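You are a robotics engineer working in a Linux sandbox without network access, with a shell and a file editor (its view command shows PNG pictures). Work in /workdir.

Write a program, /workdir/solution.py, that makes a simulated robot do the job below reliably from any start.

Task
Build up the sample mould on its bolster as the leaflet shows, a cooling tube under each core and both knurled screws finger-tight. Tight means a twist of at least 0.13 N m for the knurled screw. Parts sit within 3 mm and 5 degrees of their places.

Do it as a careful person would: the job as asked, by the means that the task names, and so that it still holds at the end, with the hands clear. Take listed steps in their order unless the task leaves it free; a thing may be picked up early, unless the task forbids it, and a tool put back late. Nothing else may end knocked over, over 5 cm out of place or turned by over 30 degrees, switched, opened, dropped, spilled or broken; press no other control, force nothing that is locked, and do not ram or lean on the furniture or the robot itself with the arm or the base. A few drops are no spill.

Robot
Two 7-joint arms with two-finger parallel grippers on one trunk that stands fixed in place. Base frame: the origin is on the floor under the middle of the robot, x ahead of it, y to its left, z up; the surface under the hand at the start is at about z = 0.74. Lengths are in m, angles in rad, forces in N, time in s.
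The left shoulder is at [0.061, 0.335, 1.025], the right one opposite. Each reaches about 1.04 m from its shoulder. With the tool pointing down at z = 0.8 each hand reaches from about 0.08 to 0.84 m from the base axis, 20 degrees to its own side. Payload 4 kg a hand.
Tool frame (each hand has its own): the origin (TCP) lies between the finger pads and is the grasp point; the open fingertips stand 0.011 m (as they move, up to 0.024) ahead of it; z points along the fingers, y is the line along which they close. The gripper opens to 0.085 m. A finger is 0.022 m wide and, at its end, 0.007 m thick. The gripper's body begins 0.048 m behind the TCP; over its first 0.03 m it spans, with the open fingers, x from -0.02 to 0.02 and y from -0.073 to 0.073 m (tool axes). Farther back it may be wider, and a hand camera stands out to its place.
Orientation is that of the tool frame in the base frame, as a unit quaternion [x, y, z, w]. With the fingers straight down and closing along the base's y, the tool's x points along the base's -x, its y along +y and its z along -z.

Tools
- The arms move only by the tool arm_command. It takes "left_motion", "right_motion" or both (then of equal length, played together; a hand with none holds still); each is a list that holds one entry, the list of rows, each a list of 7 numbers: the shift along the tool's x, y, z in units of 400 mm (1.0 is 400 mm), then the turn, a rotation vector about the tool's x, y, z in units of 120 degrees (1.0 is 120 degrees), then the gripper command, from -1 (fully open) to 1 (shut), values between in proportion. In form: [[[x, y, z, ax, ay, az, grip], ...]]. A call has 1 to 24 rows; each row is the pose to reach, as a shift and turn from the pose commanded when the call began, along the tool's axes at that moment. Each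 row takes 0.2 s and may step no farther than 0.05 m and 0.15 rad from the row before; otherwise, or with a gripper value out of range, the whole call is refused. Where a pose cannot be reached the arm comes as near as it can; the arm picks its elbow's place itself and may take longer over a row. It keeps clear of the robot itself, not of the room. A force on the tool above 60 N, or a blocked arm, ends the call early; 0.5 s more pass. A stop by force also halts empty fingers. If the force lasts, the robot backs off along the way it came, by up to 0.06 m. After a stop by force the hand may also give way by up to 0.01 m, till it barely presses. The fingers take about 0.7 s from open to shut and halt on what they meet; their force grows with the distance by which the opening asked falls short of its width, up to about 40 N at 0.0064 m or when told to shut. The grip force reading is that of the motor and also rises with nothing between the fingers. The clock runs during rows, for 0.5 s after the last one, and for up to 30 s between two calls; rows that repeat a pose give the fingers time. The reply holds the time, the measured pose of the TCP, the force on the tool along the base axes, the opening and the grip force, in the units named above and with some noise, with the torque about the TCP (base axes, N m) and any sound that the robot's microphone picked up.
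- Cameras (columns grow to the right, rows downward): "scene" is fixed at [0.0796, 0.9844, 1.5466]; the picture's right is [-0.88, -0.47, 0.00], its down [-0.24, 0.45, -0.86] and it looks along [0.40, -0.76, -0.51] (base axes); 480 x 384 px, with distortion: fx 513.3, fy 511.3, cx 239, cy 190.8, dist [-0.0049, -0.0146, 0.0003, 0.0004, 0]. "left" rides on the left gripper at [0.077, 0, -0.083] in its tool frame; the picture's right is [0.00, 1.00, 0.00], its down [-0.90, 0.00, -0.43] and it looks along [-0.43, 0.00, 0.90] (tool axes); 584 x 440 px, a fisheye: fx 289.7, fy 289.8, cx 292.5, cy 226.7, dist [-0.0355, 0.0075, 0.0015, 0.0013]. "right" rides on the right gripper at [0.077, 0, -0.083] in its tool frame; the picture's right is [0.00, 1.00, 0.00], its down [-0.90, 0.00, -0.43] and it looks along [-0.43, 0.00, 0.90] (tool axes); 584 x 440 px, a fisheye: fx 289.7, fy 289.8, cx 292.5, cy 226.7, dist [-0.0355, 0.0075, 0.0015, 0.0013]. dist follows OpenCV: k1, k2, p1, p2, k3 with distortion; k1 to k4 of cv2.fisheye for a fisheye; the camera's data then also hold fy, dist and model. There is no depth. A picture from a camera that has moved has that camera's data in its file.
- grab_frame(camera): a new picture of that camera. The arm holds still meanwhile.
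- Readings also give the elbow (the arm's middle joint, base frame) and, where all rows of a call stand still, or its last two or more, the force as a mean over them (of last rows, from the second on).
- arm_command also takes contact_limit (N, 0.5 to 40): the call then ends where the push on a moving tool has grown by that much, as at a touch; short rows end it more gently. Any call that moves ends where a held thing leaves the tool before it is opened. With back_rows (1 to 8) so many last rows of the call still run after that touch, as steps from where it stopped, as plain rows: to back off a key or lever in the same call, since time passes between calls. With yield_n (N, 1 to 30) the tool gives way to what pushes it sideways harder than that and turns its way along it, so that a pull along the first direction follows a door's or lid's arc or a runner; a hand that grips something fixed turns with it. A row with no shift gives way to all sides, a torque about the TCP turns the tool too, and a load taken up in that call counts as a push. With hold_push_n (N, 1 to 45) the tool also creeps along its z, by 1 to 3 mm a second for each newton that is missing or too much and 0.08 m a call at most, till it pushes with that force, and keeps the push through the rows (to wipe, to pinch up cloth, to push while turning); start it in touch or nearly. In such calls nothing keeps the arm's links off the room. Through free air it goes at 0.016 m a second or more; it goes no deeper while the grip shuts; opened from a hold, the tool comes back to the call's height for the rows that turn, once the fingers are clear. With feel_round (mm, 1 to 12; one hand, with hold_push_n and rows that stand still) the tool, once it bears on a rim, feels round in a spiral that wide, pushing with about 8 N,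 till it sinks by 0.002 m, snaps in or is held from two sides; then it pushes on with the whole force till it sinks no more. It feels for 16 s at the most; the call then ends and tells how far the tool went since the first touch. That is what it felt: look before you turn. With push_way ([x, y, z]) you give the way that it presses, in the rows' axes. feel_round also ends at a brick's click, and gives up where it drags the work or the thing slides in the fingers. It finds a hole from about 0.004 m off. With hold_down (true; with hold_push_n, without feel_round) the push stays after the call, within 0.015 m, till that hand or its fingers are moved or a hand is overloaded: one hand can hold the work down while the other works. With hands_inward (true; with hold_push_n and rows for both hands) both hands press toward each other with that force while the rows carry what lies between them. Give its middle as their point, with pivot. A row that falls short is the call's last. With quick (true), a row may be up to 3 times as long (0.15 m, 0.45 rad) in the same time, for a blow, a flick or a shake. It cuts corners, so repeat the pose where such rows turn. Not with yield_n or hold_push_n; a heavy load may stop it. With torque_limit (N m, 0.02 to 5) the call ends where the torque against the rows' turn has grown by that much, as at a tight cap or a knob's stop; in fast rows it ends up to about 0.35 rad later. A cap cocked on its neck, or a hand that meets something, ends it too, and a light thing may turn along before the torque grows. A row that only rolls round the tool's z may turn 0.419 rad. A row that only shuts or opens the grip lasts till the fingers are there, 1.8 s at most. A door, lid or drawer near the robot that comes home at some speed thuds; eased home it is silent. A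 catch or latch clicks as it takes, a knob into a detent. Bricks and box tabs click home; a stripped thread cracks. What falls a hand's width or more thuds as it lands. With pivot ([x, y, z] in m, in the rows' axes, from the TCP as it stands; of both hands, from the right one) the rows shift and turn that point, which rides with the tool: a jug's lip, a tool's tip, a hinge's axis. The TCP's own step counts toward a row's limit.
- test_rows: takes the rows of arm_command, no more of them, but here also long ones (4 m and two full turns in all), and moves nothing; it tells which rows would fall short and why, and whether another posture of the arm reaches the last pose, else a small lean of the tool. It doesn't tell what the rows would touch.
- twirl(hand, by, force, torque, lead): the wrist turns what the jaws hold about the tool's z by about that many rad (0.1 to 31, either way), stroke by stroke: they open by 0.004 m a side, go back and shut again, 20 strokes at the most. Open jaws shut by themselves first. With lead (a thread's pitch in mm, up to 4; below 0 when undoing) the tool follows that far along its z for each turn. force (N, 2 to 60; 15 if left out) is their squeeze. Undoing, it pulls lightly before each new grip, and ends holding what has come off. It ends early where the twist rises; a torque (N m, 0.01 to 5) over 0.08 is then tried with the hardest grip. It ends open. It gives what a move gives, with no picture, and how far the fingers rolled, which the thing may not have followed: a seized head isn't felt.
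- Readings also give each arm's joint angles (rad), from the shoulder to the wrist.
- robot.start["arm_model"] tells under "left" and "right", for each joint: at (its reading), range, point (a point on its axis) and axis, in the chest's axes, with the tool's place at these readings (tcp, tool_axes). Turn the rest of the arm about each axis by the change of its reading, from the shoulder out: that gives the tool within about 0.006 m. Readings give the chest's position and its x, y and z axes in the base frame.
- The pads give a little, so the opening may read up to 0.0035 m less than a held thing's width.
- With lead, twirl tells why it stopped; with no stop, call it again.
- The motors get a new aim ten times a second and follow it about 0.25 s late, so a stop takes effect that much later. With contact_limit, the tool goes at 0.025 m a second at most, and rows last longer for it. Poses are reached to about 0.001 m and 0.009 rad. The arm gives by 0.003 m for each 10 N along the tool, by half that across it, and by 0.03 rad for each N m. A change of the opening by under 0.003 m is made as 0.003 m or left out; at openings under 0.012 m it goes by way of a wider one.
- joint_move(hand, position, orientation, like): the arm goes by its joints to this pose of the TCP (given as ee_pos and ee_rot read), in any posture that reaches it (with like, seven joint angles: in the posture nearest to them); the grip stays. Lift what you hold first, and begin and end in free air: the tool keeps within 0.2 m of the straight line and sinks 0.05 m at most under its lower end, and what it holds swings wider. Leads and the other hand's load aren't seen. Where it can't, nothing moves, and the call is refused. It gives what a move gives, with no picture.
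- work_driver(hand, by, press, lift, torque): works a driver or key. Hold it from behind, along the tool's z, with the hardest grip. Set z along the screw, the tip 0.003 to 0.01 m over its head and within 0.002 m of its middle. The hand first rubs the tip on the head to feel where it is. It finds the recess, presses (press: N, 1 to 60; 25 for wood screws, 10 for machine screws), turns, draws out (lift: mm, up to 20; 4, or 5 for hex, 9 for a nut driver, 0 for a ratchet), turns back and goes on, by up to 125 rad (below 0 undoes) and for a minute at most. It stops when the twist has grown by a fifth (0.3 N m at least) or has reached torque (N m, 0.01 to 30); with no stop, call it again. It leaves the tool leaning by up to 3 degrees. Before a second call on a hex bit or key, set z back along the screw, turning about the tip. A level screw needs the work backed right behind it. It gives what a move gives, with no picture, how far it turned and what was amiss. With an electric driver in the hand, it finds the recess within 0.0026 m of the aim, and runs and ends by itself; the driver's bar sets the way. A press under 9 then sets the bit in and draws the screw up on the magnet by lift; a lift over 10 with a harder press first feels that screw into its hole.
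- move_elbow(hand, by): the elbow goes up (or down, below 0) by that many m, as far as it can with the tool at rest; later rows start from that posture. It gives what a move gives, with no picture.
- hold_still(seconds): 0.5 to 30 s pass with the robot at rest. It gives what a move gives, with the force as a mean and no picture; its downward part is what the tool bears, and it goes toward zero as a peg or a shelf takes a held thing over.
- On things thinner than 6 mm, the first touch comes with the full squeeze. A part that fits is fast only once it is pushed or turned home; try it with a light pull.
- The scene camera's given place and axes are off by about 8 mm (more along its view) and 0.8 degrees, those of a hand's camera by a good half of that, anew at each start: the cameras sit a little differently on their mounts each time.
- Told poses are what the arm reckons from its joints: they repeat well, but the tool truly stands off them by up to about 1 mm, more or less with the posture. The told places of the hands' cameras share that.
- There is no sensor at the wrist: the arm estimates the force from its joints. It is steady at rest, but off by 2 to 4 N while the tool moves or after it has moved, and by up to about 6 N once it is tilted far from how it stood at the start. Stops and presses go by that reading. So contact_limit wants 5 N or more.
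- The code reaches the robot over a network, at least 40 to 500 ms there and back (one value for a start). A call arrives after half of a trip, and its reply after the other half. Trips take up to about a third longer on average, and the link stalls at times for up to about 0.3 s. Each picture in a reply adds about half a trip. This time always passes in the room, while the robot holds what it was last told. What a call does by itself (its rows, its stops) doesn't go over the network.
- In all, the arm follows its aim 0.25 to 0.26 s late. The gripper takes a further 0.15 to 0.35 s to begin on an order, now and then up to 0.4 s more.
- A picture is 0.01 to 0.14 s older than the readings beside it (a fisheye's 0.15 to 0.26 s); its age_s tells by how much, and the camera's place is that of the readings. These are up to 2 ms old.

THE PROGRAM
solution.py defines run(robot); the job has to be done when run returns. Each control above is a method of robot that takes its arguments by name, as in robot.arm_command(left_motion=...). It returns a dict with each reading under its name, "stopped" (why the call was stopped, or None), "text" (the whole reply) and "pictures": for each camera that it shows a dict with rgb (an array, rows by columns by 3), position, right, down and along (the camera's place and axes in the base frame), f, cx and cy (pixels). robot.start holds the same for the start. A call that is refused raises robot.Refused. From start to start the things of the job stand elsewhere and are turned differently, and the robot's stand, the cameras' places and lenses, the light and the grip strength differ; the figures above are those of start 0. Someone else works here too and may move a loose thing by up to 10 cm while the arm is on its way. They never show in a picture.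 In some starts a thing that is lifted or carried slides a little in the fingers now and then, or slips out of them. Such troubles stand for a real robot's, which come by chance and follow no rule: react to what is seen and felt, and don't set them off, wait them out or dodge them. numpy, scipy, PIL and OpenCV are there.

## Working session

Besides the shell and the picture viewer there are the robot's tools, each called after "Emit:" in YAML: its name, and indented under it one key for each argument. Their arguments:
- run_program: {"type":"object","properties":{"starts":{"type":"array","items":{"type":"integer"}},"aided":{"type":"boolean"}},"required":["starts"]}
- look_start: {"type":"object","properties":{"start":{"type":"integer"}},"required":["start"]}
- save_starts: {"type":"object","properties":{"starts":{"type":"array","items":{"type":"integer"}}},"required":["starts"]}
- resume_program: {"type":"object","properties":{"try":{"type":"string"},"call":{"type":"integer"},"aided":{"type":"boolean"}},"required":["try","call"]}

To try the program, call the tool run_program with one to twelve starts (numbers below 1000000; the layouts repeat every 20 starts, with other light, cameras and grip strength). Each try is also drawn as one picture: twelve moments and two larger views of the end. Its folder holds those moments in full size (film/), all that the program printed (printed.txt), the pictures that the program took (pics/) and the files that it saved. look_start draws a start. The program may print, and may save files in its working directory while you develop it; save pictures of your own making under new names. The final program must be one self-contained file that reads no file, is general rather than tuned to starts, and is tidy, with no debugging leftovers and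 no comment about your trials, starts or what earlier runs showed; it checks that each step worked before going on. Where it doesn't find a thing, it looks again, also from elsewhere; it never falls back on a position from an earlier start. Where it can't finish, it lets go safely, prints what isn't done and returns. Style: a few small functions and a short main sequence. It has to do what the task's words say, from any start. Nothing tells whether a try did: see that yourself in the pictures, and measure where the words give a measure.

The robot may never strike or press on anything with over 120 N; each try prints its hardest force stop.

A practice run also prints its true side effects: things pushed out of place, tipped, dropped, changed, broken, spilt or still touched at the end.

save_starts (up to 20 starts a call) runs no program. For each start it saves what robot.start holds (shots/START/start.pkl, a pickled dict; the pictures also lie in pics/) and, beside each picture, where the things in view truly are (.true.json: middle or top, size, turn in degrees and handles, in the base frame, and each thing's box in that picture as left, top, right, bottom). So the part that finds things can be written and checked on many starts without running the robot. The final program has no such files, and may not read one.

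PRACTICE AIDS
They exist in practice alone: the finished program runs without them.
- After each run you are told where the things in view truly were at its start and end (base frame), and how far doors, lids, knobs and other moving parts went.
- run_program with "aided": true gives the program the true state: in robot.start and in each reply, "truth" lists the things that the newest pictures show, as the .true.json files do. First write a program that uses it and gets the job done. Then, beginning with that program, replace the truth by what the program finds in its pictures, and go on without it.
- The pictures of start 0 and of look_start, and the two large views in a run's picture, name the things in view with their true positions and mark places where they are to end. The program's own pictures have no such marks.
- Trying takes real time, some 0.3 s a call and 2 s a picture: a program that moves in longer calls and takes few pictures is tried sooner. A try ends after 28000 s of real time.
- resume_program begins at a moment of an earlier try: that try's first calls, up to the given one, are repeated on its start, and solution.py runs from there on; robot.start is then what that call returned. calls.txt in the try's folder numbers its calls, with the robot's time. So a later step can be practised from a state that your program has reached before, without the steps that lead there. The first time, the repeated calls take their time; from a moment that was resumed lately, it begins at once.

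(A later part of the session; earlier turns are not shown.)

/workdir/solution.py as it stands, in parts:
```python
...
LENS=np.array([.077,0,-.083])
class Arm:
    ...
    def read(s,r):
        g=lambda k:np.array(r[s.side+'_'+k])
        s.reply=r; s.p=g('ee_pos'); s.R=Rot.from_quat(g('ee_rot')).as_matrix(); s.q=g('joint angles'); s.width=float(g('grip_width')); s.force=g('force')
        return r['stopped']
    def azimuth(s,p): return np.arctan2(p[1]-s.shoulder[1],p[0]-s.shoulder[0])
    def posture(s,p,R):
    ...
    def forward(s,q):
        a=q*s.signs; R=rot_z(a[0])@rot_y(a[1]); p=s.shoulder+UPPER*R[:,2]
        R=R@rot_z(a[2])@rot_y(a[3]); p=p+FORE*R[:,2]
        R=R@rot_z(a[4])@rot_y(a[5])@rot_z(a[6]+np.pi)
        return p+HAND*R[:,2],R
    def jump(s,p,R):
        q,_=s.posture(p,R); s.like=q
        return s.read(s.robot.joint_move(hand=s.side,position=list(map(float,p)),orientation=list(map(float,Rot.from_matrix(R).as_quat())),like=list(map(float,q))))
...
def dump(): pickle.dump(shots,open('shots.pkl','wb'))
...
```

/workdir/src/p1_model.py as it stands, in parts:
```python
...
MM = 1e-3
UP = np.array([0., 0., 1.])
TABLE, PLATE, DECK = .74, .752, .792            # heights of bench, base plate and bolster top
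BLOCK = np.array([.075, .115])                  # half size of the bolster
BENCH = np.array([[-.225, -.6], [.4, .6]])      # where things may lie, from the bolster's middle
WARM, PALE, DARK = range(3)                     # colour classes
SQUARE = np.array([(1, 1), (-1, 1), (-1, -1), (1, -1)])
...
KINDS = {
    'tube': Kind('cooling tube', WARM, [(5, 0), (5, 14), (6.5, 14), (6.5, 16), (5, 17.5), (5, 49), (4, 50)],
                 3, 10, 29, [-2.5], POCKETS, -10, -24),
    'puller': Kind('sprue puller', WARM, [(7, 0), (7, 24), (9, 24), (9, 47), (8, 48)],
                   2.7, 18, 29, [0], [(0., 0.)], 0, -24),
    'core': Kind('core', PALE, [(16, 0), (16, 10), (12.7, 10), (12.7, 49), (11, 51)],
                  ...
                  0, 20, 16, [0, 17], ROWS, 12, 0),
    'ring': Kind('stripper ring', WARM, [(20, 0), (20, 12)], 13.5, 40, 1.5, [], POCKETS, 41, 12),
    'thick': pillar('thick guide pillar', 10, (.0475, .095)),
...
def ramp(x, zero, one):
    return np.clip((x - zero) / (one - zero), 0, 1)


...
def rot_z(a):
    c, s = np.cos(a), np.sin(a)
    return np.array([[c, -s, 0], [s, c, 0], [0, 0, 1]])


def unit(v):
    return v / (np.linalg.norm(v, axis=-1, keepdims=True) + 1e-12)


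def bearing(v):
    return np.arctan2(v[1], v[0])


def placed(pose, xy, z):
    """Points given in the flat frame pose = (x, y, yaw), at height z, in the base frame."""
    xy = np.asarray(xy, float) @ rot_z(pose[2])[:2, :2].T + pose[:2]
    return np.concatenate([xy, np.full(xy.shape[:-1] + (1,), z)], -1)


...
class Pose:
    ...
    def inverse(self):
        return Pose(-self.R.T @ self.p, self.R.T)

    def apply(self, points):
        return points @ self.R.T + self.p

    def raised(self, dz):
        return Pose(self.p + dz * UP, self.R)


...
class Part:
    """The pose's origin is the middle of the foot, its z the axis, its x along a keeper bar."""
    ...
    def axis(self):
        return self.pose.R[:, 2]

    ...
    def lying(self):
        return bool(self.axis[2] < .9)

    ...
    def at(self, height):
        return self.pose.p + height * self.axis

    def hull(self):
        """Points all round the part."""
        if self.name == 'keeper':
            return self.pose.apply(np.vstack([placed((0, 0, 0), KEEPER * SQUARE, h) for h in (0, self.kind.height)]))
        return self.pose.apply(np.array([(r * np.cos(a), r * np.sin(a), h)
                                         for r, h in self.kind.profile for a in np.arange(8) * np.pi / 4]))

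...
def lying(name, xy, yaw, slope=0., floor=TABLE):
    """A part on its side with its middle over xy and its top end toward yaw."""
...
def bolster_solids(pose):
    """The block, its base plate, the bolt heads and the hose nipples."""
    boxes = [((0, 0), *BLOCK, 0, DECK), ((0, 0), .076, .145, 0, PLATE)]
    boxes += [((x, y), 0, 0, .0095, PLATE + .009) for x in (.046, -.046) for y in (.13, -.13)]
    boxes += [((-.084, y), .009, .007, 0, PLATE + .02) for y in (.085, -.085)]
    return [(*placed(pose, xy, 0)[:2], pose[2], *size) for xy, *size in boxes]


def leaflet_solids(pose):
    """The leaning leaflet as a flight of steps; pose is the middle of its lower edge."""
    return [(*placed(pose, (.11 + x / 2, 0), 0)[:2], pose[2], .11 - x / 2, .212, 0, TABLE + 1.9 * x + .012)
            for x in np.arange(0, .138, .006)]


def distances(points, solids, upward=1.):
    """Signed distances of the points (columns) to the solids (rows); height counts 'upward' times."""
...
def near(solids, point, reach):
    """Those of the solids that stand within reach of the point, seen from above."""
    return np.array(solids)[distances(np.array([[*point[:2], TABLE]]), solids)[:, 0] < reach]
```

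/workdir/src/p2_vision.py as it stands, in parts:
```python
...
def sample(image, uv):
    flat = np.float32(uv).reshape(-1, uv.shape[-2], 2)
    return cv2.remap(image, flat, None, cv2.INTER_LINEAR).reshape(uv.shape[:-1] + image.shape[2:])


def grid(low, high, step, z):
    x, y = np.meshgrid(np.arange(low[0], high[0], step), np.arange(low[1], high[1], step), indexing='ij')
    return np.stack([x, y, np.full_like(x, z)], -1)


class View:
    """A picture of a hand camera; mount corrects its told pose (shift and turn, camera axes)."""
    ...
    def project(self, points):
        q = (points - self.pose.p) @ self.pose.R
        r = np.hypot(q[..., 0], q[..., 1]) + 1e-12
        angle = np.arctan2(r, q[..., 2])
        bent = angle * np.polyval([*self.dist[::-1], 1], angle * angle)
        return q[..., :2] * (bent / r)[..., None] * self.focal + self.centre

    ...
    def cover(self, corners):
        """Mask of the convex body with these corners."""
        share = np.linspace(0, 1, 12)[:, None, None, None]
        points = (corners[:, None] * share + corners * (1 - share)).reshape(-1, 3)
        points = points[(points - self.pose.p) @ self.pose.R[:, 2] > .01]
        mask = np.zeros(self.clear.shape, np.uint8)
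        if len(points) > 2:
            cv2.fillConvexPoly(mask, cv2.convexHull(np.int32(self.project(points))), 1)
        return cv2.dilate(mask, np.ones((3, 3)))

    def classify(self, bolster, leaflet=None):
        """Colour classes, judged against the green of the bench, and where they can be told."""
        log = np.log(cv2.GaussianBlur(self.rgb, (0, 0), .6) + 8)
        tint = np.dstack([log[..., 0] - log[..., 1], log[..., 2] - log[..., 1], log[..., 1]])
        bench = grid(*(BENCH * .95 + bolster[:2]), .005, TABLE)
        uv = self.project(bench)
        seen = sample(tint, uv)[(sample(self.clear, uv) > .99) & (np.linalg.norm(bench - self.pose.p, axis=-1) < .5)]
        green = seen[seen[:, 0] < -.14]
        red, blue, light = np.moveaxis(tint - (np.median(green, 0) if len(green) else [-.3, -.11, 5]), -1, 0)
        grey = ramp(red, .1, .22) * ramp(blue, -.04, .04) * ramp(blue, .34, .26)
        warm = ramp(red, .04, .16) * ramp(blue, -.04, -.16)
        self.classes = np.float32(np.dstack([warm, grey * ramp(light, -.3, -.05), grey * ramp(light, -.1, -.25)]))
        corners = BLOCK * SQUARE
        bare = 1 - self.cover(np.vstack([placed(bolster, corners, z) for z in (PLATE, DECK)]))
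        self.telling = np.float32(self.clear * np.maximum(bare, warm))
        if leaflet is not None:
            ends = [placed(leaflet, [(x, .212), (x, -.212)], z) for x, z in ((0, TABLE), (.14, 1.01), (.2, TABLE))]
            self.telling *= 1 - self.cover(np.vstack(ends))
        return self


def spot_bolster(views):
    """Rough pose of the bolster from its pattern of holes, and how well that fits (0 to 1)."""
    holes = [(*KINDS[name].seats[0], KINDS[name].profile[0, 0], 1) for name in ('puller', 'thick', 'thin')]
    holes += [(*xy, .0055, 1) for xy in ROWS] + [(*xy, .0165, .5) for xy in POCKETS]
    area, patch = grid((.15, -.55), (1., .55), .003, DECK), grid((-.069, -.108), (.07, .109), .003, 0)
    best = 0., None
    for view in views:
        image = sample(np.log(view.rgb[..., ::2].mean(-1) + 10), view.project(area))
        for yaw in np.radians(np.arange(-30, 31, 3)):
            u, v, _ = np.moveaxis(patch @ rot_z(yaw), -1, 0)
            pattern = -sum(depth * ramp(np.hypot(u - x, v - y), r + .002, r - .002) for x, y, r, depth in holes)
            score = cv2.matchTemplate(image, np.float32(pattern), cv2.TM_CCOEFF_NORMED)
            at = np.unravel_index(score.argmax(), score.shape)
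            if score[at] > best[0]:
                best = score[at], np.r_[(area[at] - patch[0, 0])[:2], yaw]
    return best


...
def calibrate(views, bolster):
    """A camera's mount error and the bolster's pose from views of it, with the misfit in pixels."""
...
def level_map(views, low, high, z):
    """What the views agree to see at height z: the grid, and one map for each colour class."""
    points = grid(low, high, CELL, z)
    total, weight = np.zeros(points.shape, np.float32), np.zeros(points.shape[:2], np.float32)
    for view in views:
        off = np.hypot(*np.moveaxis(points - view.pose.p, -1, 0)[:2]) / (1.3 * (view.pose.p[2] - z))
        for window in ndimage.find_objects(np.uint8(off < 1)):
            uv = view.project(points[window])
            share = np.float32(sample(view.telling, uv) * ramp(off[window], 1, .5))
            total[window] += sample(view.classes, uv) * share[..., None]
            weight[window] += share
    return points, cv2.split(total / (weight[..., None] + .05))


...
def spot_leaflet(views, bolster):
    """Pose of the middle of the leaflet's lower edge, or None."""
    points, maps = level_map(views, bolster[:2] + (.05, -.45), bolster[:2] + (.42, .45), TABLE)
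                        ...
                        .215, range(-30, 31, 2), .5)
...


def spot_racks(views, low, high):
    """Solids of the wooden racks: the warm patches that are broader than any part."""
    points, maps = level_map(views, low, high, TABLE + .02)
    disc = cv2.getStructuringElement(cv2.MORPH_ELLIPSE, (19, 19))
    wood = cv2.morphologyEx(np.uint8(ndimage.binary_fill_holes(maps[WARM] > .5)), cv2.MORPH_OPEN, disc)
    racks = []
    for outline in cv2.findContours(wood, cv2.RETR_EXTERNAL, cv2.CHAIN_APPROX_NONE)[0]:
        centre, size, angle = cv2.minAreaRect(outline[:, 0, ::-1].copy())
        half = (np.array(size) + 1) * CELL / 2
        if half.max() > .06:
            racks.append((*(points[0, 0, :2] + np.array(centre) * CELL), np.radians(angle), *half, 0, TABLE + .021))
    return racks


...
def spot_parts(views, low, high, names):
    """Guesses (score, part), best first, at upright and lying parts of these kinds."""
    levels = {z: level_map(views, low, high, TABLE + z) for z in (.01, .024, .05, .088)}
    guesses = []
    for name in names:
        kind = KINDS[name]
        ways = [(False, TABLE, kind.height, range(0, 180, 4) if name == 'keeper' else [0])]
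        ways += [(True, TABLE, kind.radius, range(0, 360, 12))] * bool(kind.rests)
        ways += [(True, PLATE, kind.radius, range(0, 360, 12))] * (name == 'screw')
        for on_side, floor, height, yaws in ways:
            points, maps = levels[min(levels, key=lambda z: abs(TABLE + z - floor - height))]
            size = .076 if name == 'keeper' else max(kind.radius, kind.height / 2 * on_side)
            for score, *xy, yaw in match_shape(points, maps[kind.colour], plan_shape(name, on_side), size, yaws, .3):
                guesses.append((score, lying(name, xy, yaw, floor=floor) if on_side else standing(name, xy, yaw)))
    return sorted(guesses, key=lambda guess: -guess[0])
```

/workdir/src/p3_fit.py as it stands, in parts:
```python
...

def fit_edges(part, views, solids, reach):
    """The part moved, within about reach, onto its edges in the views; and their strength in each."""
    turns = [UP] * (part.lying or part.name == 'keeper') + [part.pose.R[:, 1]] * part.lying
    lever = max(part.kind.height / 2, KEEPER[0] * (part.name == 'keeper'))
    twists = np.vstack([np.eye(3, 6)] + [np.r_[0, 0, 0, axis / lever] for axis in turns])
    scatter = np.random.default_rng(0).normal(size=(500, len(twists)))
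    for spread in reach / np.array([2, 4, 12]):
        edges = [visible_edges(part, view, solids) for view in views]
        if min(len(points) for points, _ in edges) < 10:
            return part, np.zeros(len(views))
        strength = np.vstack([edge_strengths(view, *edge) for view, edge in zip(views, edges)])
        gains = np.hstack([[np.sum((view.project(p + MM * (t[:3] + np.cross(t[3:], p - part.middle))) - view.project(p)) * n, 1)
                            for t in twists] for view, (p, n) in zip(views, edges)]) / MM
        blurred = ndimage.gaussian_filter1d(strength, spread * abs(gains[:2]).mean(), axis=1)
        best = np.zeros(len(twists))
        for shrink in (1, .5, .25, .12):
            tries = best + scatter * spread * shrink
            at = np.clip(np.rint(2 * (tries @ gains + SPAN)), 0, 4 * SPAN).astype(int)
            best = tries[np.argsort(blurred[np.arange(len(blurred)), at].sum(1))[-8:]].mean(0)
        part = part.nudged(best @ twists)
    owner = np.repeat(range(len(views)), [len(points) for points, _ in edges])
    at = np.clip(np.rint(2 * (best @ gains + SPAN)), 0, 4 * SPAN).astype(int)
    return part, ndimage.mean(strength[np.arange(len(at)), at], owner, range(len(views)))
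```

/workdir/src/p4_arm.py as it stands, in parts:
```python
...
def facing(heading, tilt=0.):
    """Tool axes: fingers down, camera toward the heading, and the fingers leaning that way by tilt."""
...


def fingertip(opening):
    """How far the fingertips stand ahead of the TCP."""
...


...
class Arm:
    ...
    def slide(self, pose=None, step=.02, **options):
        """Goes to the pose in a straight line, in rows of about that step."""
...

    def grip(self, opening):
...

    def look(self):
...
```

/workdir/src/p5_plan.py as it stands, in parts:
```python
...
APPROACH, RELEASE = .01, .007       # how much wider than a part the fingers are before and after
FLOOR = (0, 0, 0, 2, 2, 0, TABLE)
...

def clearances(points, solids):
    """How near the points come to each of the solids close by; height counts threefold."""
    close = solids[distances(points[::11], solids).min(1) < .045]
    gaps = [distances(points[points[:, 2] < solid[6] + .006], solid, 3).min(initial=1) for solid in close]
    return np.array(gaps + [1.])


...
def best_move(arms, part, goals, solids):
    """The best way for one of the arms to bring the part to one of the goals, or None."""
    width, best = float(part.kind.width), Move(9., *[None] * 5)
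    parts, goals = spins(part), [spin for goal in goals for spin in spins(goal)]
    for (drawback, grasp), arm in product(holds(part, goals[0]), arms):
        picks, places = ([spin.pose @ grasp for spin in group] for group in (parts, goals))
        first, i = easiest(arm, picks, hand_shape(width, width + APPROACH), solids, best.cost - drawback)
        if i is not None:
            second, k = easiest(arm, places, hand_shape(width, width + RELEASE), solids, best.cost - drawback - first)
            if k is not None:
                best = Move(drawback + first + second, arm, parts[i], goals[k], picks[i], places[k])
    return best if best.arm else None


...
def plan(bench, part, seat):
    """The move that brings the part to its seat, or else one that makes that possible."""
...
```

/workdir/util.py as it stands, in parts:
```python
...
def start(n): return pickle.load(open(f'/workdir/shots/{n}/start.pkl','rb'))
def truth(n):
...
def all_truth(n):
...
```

```bash
cd /workdir && python - <<'E'
s=open('src/p1_model.py').read()
s=s.replace("WARM, PALE, DARK = range(3)                     # colour classes","BRASS, COPPER, PALE, DARK = range(4)            # colour classes")
s=s.replace("'cooling tube', WARM","'cooling tube', BRASS").replace("'sprue puller', WARM","'sprue puller', COPPER").replace("'stripper ring', WARM","'stripper ring', COPPER")
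s=s.replace("""def leaflet_solids(pose):""","""def leaflet_hull(pose):
    return np.vstack([placed(pose, [(x, .212), (x, -.212)], z) for x, z in ((0, TABLE), (.14, 1.01), (.2, TABLE))])


def leaflet_solids(pose):""")
open('src/p1_model.py','w').write(s)
s=open('src/p2_vision.py').read()
a=s.index("    def classify"); b=s.index("def spot_bolster")
s=s[:a]+'''    def classify(self, bolster):
        """Colour classes, judged against the green of the bench, and where they can be told."""
        log = np.log(cv2.GaussianBlur(self.rgb, (0, 0), .6) + 8)
        tint = np.dstack([log[..., 0] - log[..., 1], log[..., 2] - log[..., 1], log[..., 1]])
        bench = grid(*(BENCH * .95 + bolster[:2]), .005, TABLE)
        uv = self.project(bench)
        seen = sample(tint, uv)[(sample(self.clear, uv) > .99) & (np.linalg.norm(bench - self.pose.p, axis=-1) < .5)]
        green = seen[seen[:, 0] < -.14]
        red, blue, light = np.moveaxis(tint - (np.median(green, 0) if len(green) else [-.3, -.11, 5]), -1, 0)
        grey = ramp(red, .1, .22) * ramp(blue, -.04, .04) * ramp(blue, .34, .26)
        warm, hue = ramp(red, .04, .16) * ramp(blue, -.04, -.16), np.degrees(np.arctan2(red, -blue))
        self.classes = np.float32(np.dstack([warm * ramp(hue, 65, 55), warm * ramp(hue, 42, 52),
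                                             grey * ramp(light, -.3, -.05), grey * ramp(light, -.1, -.25)]))
        bare = 1 - self.cover(np.vstack([placed(bolster, BLOCK * SQUARE, z) for z in (PLATE, DECK)]))
        self.telling = np.float32(self.clear * np.maximum(bare, warm))
        return self

    def ignore(self, hulls):
        """Leaves out of the maps what lies behind these convex bodies."""
        for corners in hulls:
            self.telling *= 1 - self.cover(corners)
        return self


'''+s[b:]
s=s.replace("""        share = np.linspace(0, 1, 12)[:, None, None, None]
        points = (corners[:, None] * share + corners * (1 - share)).reshape(-1, 3)
""","""        share = np.linspace(0, 1, 12 if len(corners) <= 8 else 1)[:, None, None, None]
        points = (corners[:, None] * share + corners * (1 - share)).reshape(-1, 3)
""")
s=s.replace("total, weight = np.zeros(points.shape, np.float32), np.zeros(points.shape[:2], np.float32)","total, weight = np.zeros((*points.shape[:2], 4), np.float32), np.zeros(points.shape[:2], np.float32)")
s=s.replace("maps[WARM] > .5","np.maximum(maps[BRASS], maps[COPPER]) > .5")
s=s.replace("""        ways = [(False, TABLE, kind.height, range(0, 180, 4) if name == 'keeper' else [0])]
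""","""        ways = [(False, TABLE, kind.height, range(0, 180, 4) if name == 'keeper' else [0])] * (name != 'screw')
""")
s=s.replace("size, yaws, .3):","size, yaws, .33):")
open('src/p2_vision.py','w').write(s)
s=open('src/p3_fit.py').read()
s=s.replace("def fit_edges(part, views, solids, reach):","def fit_edges(part, views, solids, reach, level=False):")
s=s.replace("np.eye(3, 6)]","np.eye(2 if level else 3, 6)]")
open('src/p3_fit.py','w').write(s)
E
cat > src/p6_bench.py <<'E'
# ------------------------------------------------------------------ the bench

class Trouble(Exception):
    """A step did not go as planned."""


class Bench:
    """What is known of the things on the bench, and the arms that work there."""

    def __init__(self, robot):
        self.arms = [Arm(robot, 'left'), Arm(robot, 'right')]
        self.bolster, self.leaflet, self.surveys = None, None, 0
        self.racks, self.loose, self.seated = [], [], []

    def arm_beside(self, point):
        return self.arms[int(point[1] < 0)]

    def solids(self, without=None):
        solids = [FLOOR, *self.racks]
        if self.bolster is not None:
            solids += bolster_solids(self.bolster)
        if self.leaflet is not None:
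            solids += leaflet_solids(self.leaflet)
        return np.array(solids + [s for part in self.loose + self.seated if part is not without for s in part.solids()])

    def ceiling(self):
        """A height that is safely over all but the leaflet."""
        return max([DECK] + [part.hull()[:, 2].max() for part in self.loose + self.seated]) + .018

    def seat(self, name, xy):
        return Part(name, Pose(placed(self.bolster, xy, DECK + KINDS[name].home), rot_z(self.bolster[2] + np.pi / 2)))

    def missing(self, name):
        return len(KINDS[name].seats) - sum(part.name == name for part in self.loose + self.seated)

    def has_room(self, part):
        """Whether the part can be where it seems: on the bench, and not inside something else."""
        offset = part.middle[:2] - self.bolster[:2]
        return ((BENCH[0] < offset) & (offset < BENCH[1])).all() and distances(part.middle[None], self.solids()).min() > .003

    def take_stock(self, views):
        """Finds the leaflet, the racks and the loose parts anew in these views."""
        low, high = BENCH + self.bolster[:2] + [(-.03, -.02), (0, .02)]
        for view in views:
            view.classify(self.bolster).ignore(part.hull() for part in self.seated)
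        self.leaflet, self.loose = spot_leaflet(views, self.bolster), []
        if self.leaflet is not None:
            views = [view.ignore([leaflet_hull(self.leaflet)]) for view in views]
        self.racks, rated = spot_racks(views, low, high), []
        for colour, guess in spot_parts(views, low, high, list(filter(self.missing, KINDS))):
            if self.has_room(guess):
                nearest = sorted(views, key=lambda view: np.linalg.norm(view.pose.p - guess.middle))[:6]
                showing = [view for view in nearest if sample(view.clear, view.project(guess.hull()[None])).min() > .99]
                part, edges = fit_edges(guess, showing[:3] or nearest[:1], self.solids(), .005, level=True)
                rated.append((colour + 2 * edges.mean(), part))
        for score, part in sorted(rated, key=lambda pair: -pair[0]):
            if score > 1.25 and self.missing(part.name) and self.has_room(part):
                self.loose.append(part)

    def shows_stranger(self, views, point):
        """Whether the views show, close to the point, a thing that is not known to be there."""
        hulls = [part.hull() for part in self.loose + self.seated]
        hulls += [leaflet_hull(self.leaflet)] * (self.leaflet is not None)
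        views = [view.classify(self.bolster).ignore(hulls) for view in views]
        points, maps = level_map(views, point[:2] - .08, point[:2] + .08, TABLE + .01)
        offset = points[..., :2] - self.bolster[:2]
        unknown = distances(points.reshape(-1, 3), near(self.solids()[1:], point, .2)).min(0, initial=1) > .012
        strange = (sum(maps) > .6) & unknown.reshape(offset.shape[:2]) & ((BENCH[0] + .02 < offset) & (offset < BENCH[1] - .04)).all(-1)
        return ndimage.binary_erosion(strange, np.ones((4, 4))).any()


def travel(bench, arm, pose):
    """Goes to the pose by the joints; over a higher place midway where the way is not clear."""
    def room(route):
        joints = [arm.joints] + [arm.posture(stop) for stop in route]
        if any(angles is None for angles in joints):
            return -1
        way = np.vstack([np.linspace(a, b, int(abs(b - a).max() / .1) + 6)[1:-1] for a, b in pairwise(joints)])
        return min(.009, *(clearances(arm.forward(angles).apply(shape), solids, 1).min() for angles in way))

    if arm.posture(pose) is None:
        raise Trouble('a pose is out of reach')
    shape, solids = arm.shape(), bench.solids()
    midway = arm.forward((arm.joints + arm.posture(pose)) / 2)
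    way_out = UP + .6 * unit(arm.shoulder - midway.p)
    routes = [[pose]] + [[Pose(midway.p + lift * way_out, midway.R), pose] for lift in (.03, .07, .13, .22)]
    for stop in next((route for route in routes if room(route) >= .009), None) or max(routes, key=room):
        if arm.jump(stop):
            raise Trouble('the arm was stopped on its way')


def park(bench, arm):
    pose = Pose(arm.shoulder + rot_z(1.2 * arm.sign) @ (.36, 0, .08), facing(1.2 * arm.sign))
    if np.linalg.norm(arm.pose.p - pose.p) > .02:
        travel(bench, arm, pose)


def hover(bench, arm, pose):
    """The pose raised until the hand and its load are over everything."""
    return pose.raised(max(0, bench.ceiling() - pose.apply(arm.shape())[:, 2].min()))


def look_from(bench, arm, eyes, heading=None, tilts=(5, 15, 25, 35, 45)):
    """Views from those of the places to which the arm can bring its camera."""
    views = []
    park(bench, bench.arms[arm is bench.arms[0]])
    for eye in eyes:
        headings = [heading] * (heading is not None) + [arm.azimuth(eye) + turn for turn in (0, .8, -.8, 1.6, -1.6)]
        for R in (facing(way, np.radians(tilt)) for way in headings for tilt in tilts):
            pose = hover(bench, arm, Pose(eye - R @ LENS, R))
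            if arm.posture(pose) is not None and clearances(pose.apply(arm.shape()), bench.solids(), 1).min() > .012:
                travel(bench, arm, pose)
                views.append(arm.look())
                break
    return views


def find_bolster(bench, robot):
    """The rough pose of the bolster, from the first pictures or else from new ones."""
    score, pose = spot_bolster([View(robot.start['pictures'][arm.side]) for arm in bench.arms])
    for x, y in product((.45, .6), (.1, -.1, .3, -.3)):
        if score > .45:
            return pose
        eye = np.array([x, y, 1.15])
        score, pose = spot_bolster(look_from(bench, bench.arm_beside(eye), [eye]))
    raise Trouble('the bolster was not found')


def measure_bolster(bench):
    """Calibrates each hand's camera on the bolster, which also gives its exact pose."""
    poses = []
    for arm in bench.arms:
        views = look_from(bench, arm, placed(bench.bolster, SQUARE * (.1, .1), 1.115))
        middle = placed(bench.bolster, (0, 0), .92)
        middle -= rot_z(arm.azimuth(middle))[:, 0] * max(0, np.hypot(*(middle - arm.shoulder)[:2]) - .68)
        for heading in arm.azimuth(middle) + np.array([-2.1, -.7, .7, 2.1]):
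            views += look_from(bench, arm, [middle + facing(heading) @ LENS], heading, tilts=[0])
        arm.mount, pose, misfit = calibrate(views, bench.bolster)
        if misfit > .4:
            raise Trouble('the cameras could not be calibrated')
        poses.append(pose)
    bench.bolster = np.mean(poses, 0)


def survey(bench):
    """Looks the whole bench over, each time from somewhat different places."""
    shift = rot_z(2.4 * bench.surveys)[:2, 0] * .04 * (bench.surveys > 0)
    views = []
    for arm in bench.arms[::-1]:
        places = [(x, y * arm.sign) for i, x in enumerate((-.15, .01, .17)) for y in (.46, .27, .08)[::(-1) ** i]]
        views += look_from(bench, arm, placed(bench.bolster, places + shift, 1.115))
    bench.take_stock(views)
    bench.surveys += 1


def inspect(bench, arm, part, heading):
    """Two close views of the part, and the part as they show it; None if it is not there."""
    top = part.hull()[:, 2].max()
    eyes = [np.r_[part.middle[:2], top + .14] + side * rot_z(heading)[:, 1] for side in (.045, -.045)]
    views = look_from(bench, arm, eyes, heading, tilts=(0, 12, 24, 36, 48))
    guesses = [part]
    if part.lying:
        guesses += [lying(part.name, part.middle, bearing(part.axis) + turn, np.radians(slope))
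                    for turn in (0, np.pi) for slope in part.kind.rests]
    fits = [fit_edges(guess, views, bench.solids(part), .007) for guess in guesses if len(views) == 2]
    found, edges = max(fits, key=lambda fit: fit[1].min(), default=(None, np.zeros(1)))
    return views, found if edges.min() > .38 else None
E
cat > src/p7_task.py <<'E'
# ------------------------------------------------------------------ the job

def rise(bench, arm):
    arm.slide(hover(bench, arm, arm.pose))


def let_go(bench, arm):
    """Opens the fingers just enough, lifts the hand clear and opens them wide."""
    arm.grip(min(arm.width + RELEASE + MM, OPEN))
    arm.load = None
    rise(bench, arm)
    arm.grip(OPEN)


def holding(arm, kind):
    return abs(arm.width - kind.width + .0005) < .0025


def reach_for(bench, arm, part, pose, spare):
    """Brings the open fingers down on both sides of the part."""
    arm.grip(part.kind.width + spare)
    travel(bench, arm, hover(bench, arm, pose))
    if arm.slide(pose, step=.004, contact_limit=8) and arm.pose.p[2] > pose.p[2] + .002:
        raise Trouble(f'the fingers met something at a {part.kind.title}')


def pick_up(bench, move):
    arm, part = move.arm, move.part
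    reach_for(bench, arm, part, move.pick, APPROACH)
    arm.grip(0)
    if not holding(arm, part.kind):
        raise Trouble(f'the fingers did not close on a {part.kind.title}')
    bench.loose.remove(part)
    arm.load = Part(part.name, move.pick.inverse() @ part.pose)
    rise(bench, arm)
    if not holding(arm, part.kind):
        raise Trouble(f'a {part.kind.title} slipped out')


def put_down(bench, move):
    """Carries the held part over and eases it in, feeling for the hole if it lands on a rim."""
    arm, kind, place = move.arm, move.part.kind, move.place
    travel(bench, arm, hover(bench, arm, place))
    arm.slide(place.raised(kind.rim - kind.home + .007))
    for _ in range(4):
        if not holding(arm, kind):
            raise Trouble(f'a {kind.title} slipped out')
        arm.slide(arm.pose.raised(place.p[2] - .003 - arm.pose.p[2]), step=.002, contact_limit=6)
        if arm.pose.p[2] < place.p[2] + .003:
            return let_go(bench, arm)
        arm.slide(hold_push_n=12, feel_round=4, push_way=(-UP @ arm.pose.R).tolist())
    raise Trouble(f'a {kind.title} did not go in')


def next_move(bench, seat):
    """The best move toward filling the seat, planned from a close look at the part."""
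    moves = [plan(bench, part, seat) for part in bench.loose if part.name == seat.name]
    move = min(filter(None, moves), key=lambda move: move.cost, default=None)
    if move is None:
        raise Trouble(f'no {seat.kind.title} can be reached')
    views, part = inspect(bench, move.arm, move.part, bearing(move.pick.R[:, 0]))
    if part is None:
        raise Trouble(f'a {seat.kind.title} is no longer where it was')
    if abs(part.bottom - TABLE) < .003:
        part = Part(part.name, part.pose.raised(TABLE - part.bottom))
    bench.loose[bench.loose.index(move.part)] = part
    if bench.shows_stranger(views, part.middle):
        raise Trouble('something has been moved')
    move = plan(bench, part, seat)
    if move is None:
        raise Trouble(f'no {seat.kind.title} can be reached')
    return move


def tighten(bench, screw):
    """Twirls a screw that stands in its hole down until it is tight."""
    head = Pose(screw.at(.0235 + fingertip(screw.kind.width)), np.eye(3))
    poses = {arm: head @ Pose(np.zeros(3), facing(arm.azimuth(head.p))) for arm in bench.arms}
    arm = min(poses, key=lambda arm: np.linalg.norm(head.p - arm.shoulder))
    park(bench, bench.arms[arm is bench.arms[0]])
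    reach_for(bench, arm, screw, poses[arm], .008)
    for _ in range(4):
        arm.read(arm.robot.twirl(hand=arm.side, by=31, force=15, torque=.25, lead=1.5))
        if 'twist' in arm.text:
            break
    rise(bench, arm)
    arm.grip(OPEN)


def install(bench, seat):
    """Brings a part of its kind into the seat, and sees that it sits there."""
    for _ in range(6):
        try:
            move = next_move(bench, seat)
            pick_up(bench, move)
            put_down(bench, move)
            if move.goal.pose.p[2] > TABLE + .02 and not move.goal.lying:
                _, part = inspect(bench, move.arm, seat, bearing(move.place.R[:, 0]))
                if part is None or abs(part.pose.p - seat.pose.p).max() > .004:
                    raise Trouble(f'a {seat.kind.title} does not sit in its place')
                bench.seated.append(seat)
                return part
            bench.loose.append(move.goal)
        except Trouble as trouble:
            print('Trying again:', trouble)
            for arm in bench.arms:
                if arm.opening < OPEN:
                    let_go(bench, arm)
            survey(bench)
    raise Trouble(f'a {seat.kind.title} could not be put in')


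def run(robot):
    bench = Bench(robot)
    try:
        bench.bolster = find_bolster(bench, robot)
        measure_bolster(bench)
        survey(bench)
        for name, kind in KINDS.items():
            for xy in kind.seats:
                part = install(bench, bench.seat(name, xy))
                if name == 'screw':
                    tighten(bench, part)
    except Trouble as trouble:
        print('Not done:', trouble)
    for arm in bench.arms:
        park(bench, arm)
E
sed -i 's/^def clearances(points, solids):/def clearances(points, solids, upward=3):/; s/height counts threefold/height counts '"'upward'"' times/; s/solid\[6\] + .006\], solid, 3)/solid[6] + .018 \/ upward], solid, upward)/' src/p5_plan.py
cat > src/z_spy.py <<'E'


# ---- development wrapper
import time as _time, pickle as _pickle, traceback as _tb
_log = open('log.txt', 'w'); _ev = []; _S = {'truth': [], 'pic': -1, 't': 0, 'n': 0}
def L(*a): print(f"[{_S['n']} {_S['t']:.0f}s]", *a, file=_log, flush=True)
def _r(x, k=1e3, d=1): return np.round(np.asarray(x, float) * k, d).tolist()
_NM = {'brass cooling tube': 'tube', 'mould core': 'core', 'bronze stripper ring': 'ring', 'keeper bar': 'keeper', 'copper sprue puller': 'puller', 'thick guide pillar': 'thick', 'thin guide pillar': 'thin', 'knurled screw': 'screw'}
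def _true(part):
    ts = [t for t in _S['truth'] if _NM.get(t['name']) == part.name]
    if not ts: return ''
    t = min(ts, key=lambda t: np.linalg.norm(t['centre'] - part.middle))
    return f"err {_r(part.middle - t['centre'])} tilt {t.get('tilt')}"
class _Spy:
    def __init__(s, robot): s._r = robot; s.start = robot.start; s.Refused = robot.Refused
    def __getattr__(s, name):
        def call(**kw):
            try: r = getattr(s._r, name)(**kw)
            except s._r.Refused as e:
                L('REFUSED', name, e); raise
            _S['n'] += 1; _S['t'] = r.get('t', _S['t'])
            if r.get('truth') and r.get('pictures'): _S['truth'] = r['truth']
            side = kw.get('hand') or ('left' if 'left_motion' in kw else 'right' if 'right_motion' in kw else None)
            opts = {k: v for k, v in kw.items() if k not in ('hand', 'position', 'orientation', 'like', 'left_motion', 'right_motion', 'push_way')}
            if side and (opts or r.get('stopped')):
                L('   ', name, side[0], opts, _r(r[side + '_ee_pos']), 'F', r[side + '_force'], 'w', r[side + '_grip_width'], '|', (r.get('stopped') or '')[:60])
                if name == 'twirl' or 'feel_round' in kw: L('       ', ' '.join(l for l in r['text'].split('\n') if not l.startswith(('left_', 'right_', 'chest', 't:')))[:600])
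            return r
        return call
def _wrap(name, after=None, before=None):
    f = globals()[name]
    def g(*a, **k):
        if before: before(*a, **k)
        t = _time.process_time(); r = f(*a, **k); _S['cpu'] = _time.process_time() - t
        if after: after(r, *a, **k)
        return r
    globals()[name] = g
def _ins(r, bench, arm, part, heading):
    views, found = r
    if found: L('inspect', part.name, 'shift', _r(found.middle - part.middle), 'slope', _r(np.arcsin(found.axis[2]), 57.3), 'edges', _r(fit_edges(found, views, bench.solids(part), .001)[1], 1, 2), _true(found))
    else: L('inspect', part.name, 'NOT FOUND', _r(fit_edges(part, views, bench.solids(part), .007)[1], 1, 2), _true(part))
    _ev.append(dict(n=_S['n'], part=(part.name, part.pose.p, part.pose.R), found=found and (found.pose.p, found.pose.R), solids=bench.solids(part), truth=_S['truth'], bolster=bench.bolster,
                    views=[dict(rgb=np.uint8(v.rgb), p=v.pose.p, R=v.pose.R, focal=v.focal, centre=v.centre, dist=v.dist) for v in views]))
_wrap('inspect', _ins)
_wrap('calibrate', lambda r, *a: L('calibrate', _r(r[0]), _r(r[1]), round(r[2], 2)))
_wrap('survey', lambda r, b: L('survey', f"cpu {_S['cpu']:.0f}", 'missing', {k: b.missing(k) for k in KINDS if b.missing(k)}, 'lying', [(p.name, _r(p.middle[:2], d=0)) for p in b.loose if p.lying], 'leaflet', b.leaflet is not None and _r(b.leaflet), len(b.racks)))
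_wrap('pick_up', before=lambda b, m: L('PICK', m.part.name, m.arm.side, 'cost %.2f' % m.cost, 'at', _r(m.pick.p), 'tilt', _r(np.arccos(-m.pick.R[2, 2]), 57.3, 0), 'head', _r(bearing(m.pick.R[:, 0]), 57.3, 0), '->', _r(m.place.p), _r(np.arccos(-m.place.R[2, 2]), 57.3, 0), _r(bearing(m.place.R[:, 0]), 57.3, 0)),
      after=lambda r, b, m: L('    held w', m.arm.width))
_print = print
def print(*a, **k):
    if 'file' not in k: L('PRINT', *a)
    _print(*a, **k)
_run = run
def run(robot):
    try: _run(_Spy(robot))
    except Exception:
        L(_tb.format_exc()); _print(_tb.format_exc()[-300:])
    finally:
        _print('calls', _S['n'], 't', _S['t'], 'cpu', round(_time.process_time())); _pickle.dump(_ev, open('ev.pkl', 'wb'))
E
cat > build.sh <<'E'
#!/bin/bash
cd /workdir; out=solution.py; : > $out
first=1; for f in src/p[0-9]_*.py; do [ $first = 1 ] || printf '\n\n' >> $out; first=0; cat $f >> $out; done
for x in "$@"; do cat src/z_$x.py >> $out; done
python -c "import ast;ast.parse(open('solution.py').read())" && wc -l $out
E
chmod +x build.sh; ./build.sh spy
cat > t19.py <<'E'
import time,sys
for f in ('p1_model','p2_vision','p3_fit','p4_arm','p5_plan','p6_bench'): exec(open(f'/workdir/src/{f}.py').read())
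from util import *
NM={'brass cooling tube':'tube','mould core':'core','bronze stripper ring':'ring','keeper bar':'keeper','copper sprue puller':'puller','thick guide pillar':'thick','thin guide pillar':'thin','knurled screw':'screw'}
class Rb: pass
cal=pickle.load(open('cal.pkl','rb'))
for n in map(int,sys.argv[1:]):
    r=Rb(); r.start=start(n); B=Bench(r); B.bolster=cal[n,'left'][6:9]; t0=time.time(); T=all_truth(n)
    V=[View(s['pic'],cal[n,s['hand']][:6]) for s in survey.__globals__['survey'](n) if s['tag']=='survey']
    B.take_stock(V); bad=[]
    for p in B.loose:
        ts=[np.array(t['centre']) for t in T if NM[t['name']]==p.name]
        e=min([np.linalg.norm(t-p.middle) for t in ts],default=1)
        if e>.004 and (len(ts)==len(p.kind.seats) or e<.02): bad.append((p.name,p.lying,round(e*1e3)))
    print(n,round(time.time()-t0),'missing',{k:B.missing(k) for k in KINDS if B.missing(k)},'bad',bad,len(B.racks),flush=True)
    pickle.dump((B.bolster,B.leaflet,B.racks,[(p.name,p.pose.p,p.pose.R) for p in B.loose]),open(f'/tmp/stock{n}.pkl','wb'))
E
export OMP_NUM_THREADS=1 OPENBLAS_NUM_THREADS=1; timeout 560 python -u t19.py $(seq 0 9) > /tmp/a.txt 2>&1 & timeout 560 python -u t19.py $(seq 10 19) > /tmp/b.txt 2>&1; wait; cat /tmp/a.txt /tmp/b.txt
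```

```text
1097 solution.py
0 17 missing {} bad [] 2
1 14 missing {} bad [] 2
2 19 missing {} bad [] 2
3 16 missing {} bad [] 2
4 15 missing {} bad [] 2
5 14 missing {} bad [] 2
6 11 missing {} bad [] 2
7 17 missing {} bad [] 2
8 13 missing {} bad [] 2
9 16 missing {} bad [('screw', True, 5)] 2
10 18 missing {} bad [('thick', False, 827)] 2
11 18 missing {} bad [] 2
12 19 missing {} bad [] 2
13 14 missing {} bad [] 2
14 15 missing {} bad [] 2
15 13 missing {} bad [('tube', False, 5)] 2
16 12 missing {} bad [] 2
17 17 missing {} bad [] 2
18 13 missing {} bad [] 2
19 15 missing {} bad [] 2
```

Emit:
run_program:
  starts: [6,19]
  aided: true

```text
start 6: the program ran to its end; ended at 213 s after 111 calls; force stops 0; side effects: none; picture: runs/010_start6/film.png
truly, at the start (base frame, m): brass cooling tube middle [0.468, 0.205, 0.765], turned -73.0 degrees; mould core middle [0.581, 0.339, 0.766], turned -92.0 degrees; bronze stripper ring middle [0.388, -0.007, 0.746], turned -143.0 degrees; brass cooling tube middle [0.341, 0.36, 0.765], turned 46.0 degrees; mould core middle [0.355, 0.174, 0.766], turned 57.0 degrees; bronze stripper ring middle [0.331, -0.148, 0.746], turned 108.0 degrees; brass cooling tube middle [0.682, 0.056, 0.765], turned -158.0 degrees; mould core middle [0.635, 0.12, 0.766], turned 168.0 degrees; bronze stripper ring middle [0.473, -0.337, 0.746], turned -103.0 degrees; brass cooling tube middle [0.63, 0.247, 0.765], turned -64.0 degrees; mould core middle [0.409, 0.109, 0.766], turned 126.0 degrees; bronze stripper ring middle [0.712, -0.362, 0.746], turned 148.0 degrees; keeper bar middle [0.607, 0.465, 0.746], turned 14.0 degrees; keeper bar middle [0.56, -0.224, 0.746], turned 127.0 degrees; copper sprue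 puller middle [0.456, -0.431, 0.764], turned 56.0 degrees; thick guide pillar middle [0.488, -0.481, 0.784], turned 98.0 degrees
truly, at the end (base frame, m): brass cooling tube middle [0.468, 0.205, 0.765], turned -73.0 degrees; mould core middle [0.581, 0.339, 0.766], turned -92.0 degrees; bronze stripper ring middle [0.388, -0.007, 0.746], turned -143.0 degrees; brass cooling tube middle [0.341, 0.36, 0.765], turned 46.0 degrees; mould core middle [0.355, 0.174, 0.766], turned 57.0 degrees; bronze stripper ring middle [0.331, -0.148, 0.746], turned 108.0 degrees; brass cooling tube middle [0.682, 0.056, 0.765], turned -158.0 degrees; mould core middle [0.635, 0.12, 0.766], turned 168.0 degrees; bronze stripper ring middle [0.473, -0.337, 0.746], turned -103.0 degrees; brass cooling tube middle [0.63, 0.247, 0.765], turned -64.0 degrees; mould core middle [0.409, 0.109, 0.766], turned 126.0 degrees; bronze stripper ring middle [0.712, -0.362, 0.746], turned 148.0 degrees; keeper bar middle [0.607, 0.465, 0.746], turned 14.0 degrees; keeper bar middle [0.56, -0.224, 0.746], turned 127.0 degrees; copper sprue puller middle [0.456, -0.431, 0.764], turned 56.0 degrees; thick guide pillar middle [0.488, -0.481, 0.784], turned 98.0 degrees
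art
                ~~~~~~~~~~~~~~~~~^^^^^^^^^^^
ValueError: Part(name='tube', pose=Pose(p=array([0.46735346, 0.20339499, 0.74      ]), R=array([[ 0.96592583,  0.25881905,  0.        ],
       [-0.25881905,  0.96592583,  0.        ],
       [ 0.        ,  0.        ,  1.        ]]))) is not in list

calls 111 t 212.6 cpu 18

start 19: the program ran to its end; ended at 193 s after 111 calls; force stops 0; side effects: none; picture: runs/010_start19/film.png
truly, at the start (base frame, m): brass cooling tube middle [0.688, 0.345, 0.765], turned 57.0 degrees; mould core middle [0.532, 0.53, 0.766], turned 14.0 degrees; bronze stripper ring middle [0.435, -0.068, 0.746], turned 4.0 degrees; brass cooling tube middle [0.637, 0.467, 0.765], turned 138.0 degrees; mould core middle [0.441, 0.086, 0.766], turned -142.0 degrees; bronze stripper ring middle [0.702, -0.204, 0.746], turned 6.0 degrees; brass cooling tube middle [0.389, 0.203, 0.765], turned 7.0 degrees; mould core middle [0.512, 0.332, 0.766], turned -122.0 degrees; bronze stripper ring middle [0.704, -0.141, 0.746], turned -88.0 degrees; brass cooling tube middle [0.385, 0.371, 0.765], turned -57.0 degrees; mould core middle [0.579, 0.411, 0.766], turned -83.0 degrees; bronze stripper ring middle [0.639, -0.37, 0.746], turned 34.0 degrees; keeper bar middle [0.626, 0.273, 0.746], turned 3.0 degrees; keeper bar middle [0.556, -0.162, 0.746], turned 3.0 degrees; copper sprue puller middle [0.423, -0.12, 0.764], turned 101.0 degrees; thick guide pillar middle [0.384, -0.265, 0.784], turned -12.0 degrees
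truly, at the end (base frame, m): brass cooling tube middle [0.688, 0.345, 0.765], turned 57.0 degrees; mould core middle [0.532, 0.53, 0.766], turned 14.0 degrees; bronze stripper ring middle [0.435, -0.068, 0.746], turned 4.0 degrees; brass cooling tube middle [0.637, 0.467, 0.765], turned 138.0 degrees; mould core middle [0.441, 0.086, 0.766], turned -142.0 degrees; bronze stripper ring middle [0.702, -0.204, 0.746], turned 6.0 degrees; brass cooling tube middle [0.389, 0.203, 0.765], turned 7.0 degrees; mould core middle [0.512, 0.332, 0.766], turned -122.0 degrees; bronze stripper ring middle [0.704, -0.141, 0.746], turned -88.0 degrees; brass cooling tube middle [0.385, 0.371, 0.765], turned -57.0 degrees; mould core middle [0.579, 0.411, 0.766], turned -83.0 degrees; bronze stripper ring middle [0.639, -0.37, 0.746], turned 34.0 degrees; keeper bar middle [0.626, 0.273, 0.746], turned 3.0 degrees; keeper bar middle [0.556, -0.162, 0.746], turned 3.0 degrees; copper sprue puller middle [0.423, -0.12, 0.764], turned 101.0 degrees; thick guide pillar middle [0.384, -0.265, 0.784], turned -12.0 degrees
ion.py", line 977, in next_move
    bench.loose[bench.loose.index(move.part)] = part
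                ~~~~~~~~~~~~~~~~~^^^^^^^^^^^
ValueError: Part(name='tube', pose=Pose(p=array([0.68754395, 0.34522535, 0.74      ]), R=array([[1., 0., 0.],
       [0., 1., 0.],
       [0., 0., 1.]]))) is not in list

calls 111 t 192.7 cpu 17
```

```bash
cd /workdir && sed -i 's/arm, parts\[i\], goals\[k\]/arm, part, goals[k]/' src/p5_plan.py && ./build.sh spy && head -5 runs/010_start6/log.txt runs/010_start19/log.txt
```

```text
1097 solution.py
==> runs/010_start6/log.txt <==
[25 58s] calibrate [-0.2, 0.4, -1.0, -7.3, 2.4, 8.1] [519.5, 29.3, -2.5] 0.1
[50 112s] calibrate [1.9, 0.1, -0.5, -5.4, -6.1, -4.6] [520.8, 28.3, -0.0] 0.1
[105 189s] survey cpu 15 missing {} lying [('screw', [671.0, -170.0]), ('screw', [405.0, -75.0])] leaflet [725.2, 17.1, -34.9] 2
[111 213s] inspect tube shift [-0.0, 0.2, -2.1] slope 90.0 edges [0.66, 0.67] err [-0.7, -1.4, -2.1] tilt 0
[111 213s] Traceback (most recent call last):

==> runs/010_start19/log.txt <==
[25 53s] calibrate [0.6, -1.0, 1.6, -10.3, 9.9, -2.9] [569.6, 30.2, -0.3] 0.1
[50 104s] calibrate [-4.9, 1.2, -7.8, -4.8, 4.3, -1.5] [568.6, 30.1, -0.4] 0.13
[105 173s] survey cpu 14 missing {} lying [('screw', [649.0, -263.0]), ('screw', [453.0, 188.0])] leaflet [747.2, 133.2, -104.7] 2
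[111 193s] inspect tube shift [-0.2, 0.4, -1.0] slope 90.0 edges [0.69, 0.7] err [-0.6, 0.6, -1.0] tilt 0
[111 193s] Traceback (most recent call last):
```

Emit:
run_program:
  starts: [6]
  aided: true

```text
start 6: the program ran to its end; ended at 1015 s after 584 calls; force stops 0; side effects: none; picture: runs/011_start6/film.png
truly, at the start (base frame, m): brass cooling tube middle [0.468, 0.205, 0.765], turned -73.0 degrees; mould core middle [0.581, 0.339, 0.766], turned -92.0 degrees; bronze stripper ring middle [0.388, -0.007, 0.746], turned -143.0 degrees; brass cooling tube middle [0.341, 0.36, 0.765], turned 46.0 degrees; mould core middle [0.355, 0.174, 0.766], turned 57.0 degrees; bronze stripper ring middle [0.331, -0.148, 0.746], turned 108.0 degrees; brass cooling tube middle [0.682, 0.056, 0.765], turned -158.0 degrees; mould core middle [0.635, 0.12, 0.766], turned 168.0 degrees; bronze stripper ring middle [0.473, -0.337, 0.746], turned -103.0 degrees; brass cooling tube middle [0.63, 0.247, 0.765], turned -64.0 degrees; mould core middle [0.409, 0.109, 0.766], turned 126.0 degrees; bronze stripper ring middle [0.712, -0.362, 0.746], turned 148.0 degrees; keeper bar middle [0.607, 0.465, 0.746], turned 14.0 degrees; keeper bar middle [0.56, -0.224, 0.746], turned 127.0 degrees; copper sprue puller middle [0.456, -0.431, 0.764], turned 56.0 degrees; thick guide pillar middle [0.488, -0.481, 0.784], turned 98.0 degrees
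truly, at the end (base frame, m): brass cooling tube middle [0.556, 0.076, 0.793], turned -89.0 degrees; mould core middle [0.581, 0.339, 0.766], turned -92.0 degrees; bronze stripper ring middle [0.388, -0.007, 0.746], turned -143.0 degrees; brass cooling tube middle [0.484, 0.076, 0.793], turned 17.0 degrees; mould core middle [0.355, 0.174, 0.766], turned 57.0 degrees; bronze stripper ring middle [0.331, -0.148, 0.746], turned 108.0 degrees; brass cooling tube middle [0.556, -0.016, 0.793], turned -173.0 degrees; mould core middle [0.635, 0.12, 0.766], turned 168.0 degrees; bronze stripper ring middle [0.473, -0.337, 0.746], turned -103.0 degrees; brass cooling tube middle [0.614, 0.104, 0.746], turned -178.0 degrees; mould core middle [0.409, 0.109, 0.766], turned 126.0 degrees; bronze stripper ring middle [0.712, -0.362, 0.746], turned 148.0 degrees; keeper bar middle [0.607, 0.465, 0.746], turned 14.0 degrees; keeper bar middle [0.56, -0.224, 0.746], turned 127.0 degrees; copper sprue puller middle [0.456, -0.431, 0.764], turned 56.0 degrees; thick guide pillar middle [0.488, -0.481, 0.784], turned 98.0 degrees
Trying again: the arm was stopped on its way
Trying again: no cooling tube can be reached
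Trying again: no cooling tube can be reached
Trying again: no cooling tube can be reached
Trying again: no cooling tube can be reached
Trying again: no cooling tube can be reached
Trying again: no cooling tube can be reached
Not done: a cooling tube could not be put in
calls 584 t 1014.5 cpu 132
```

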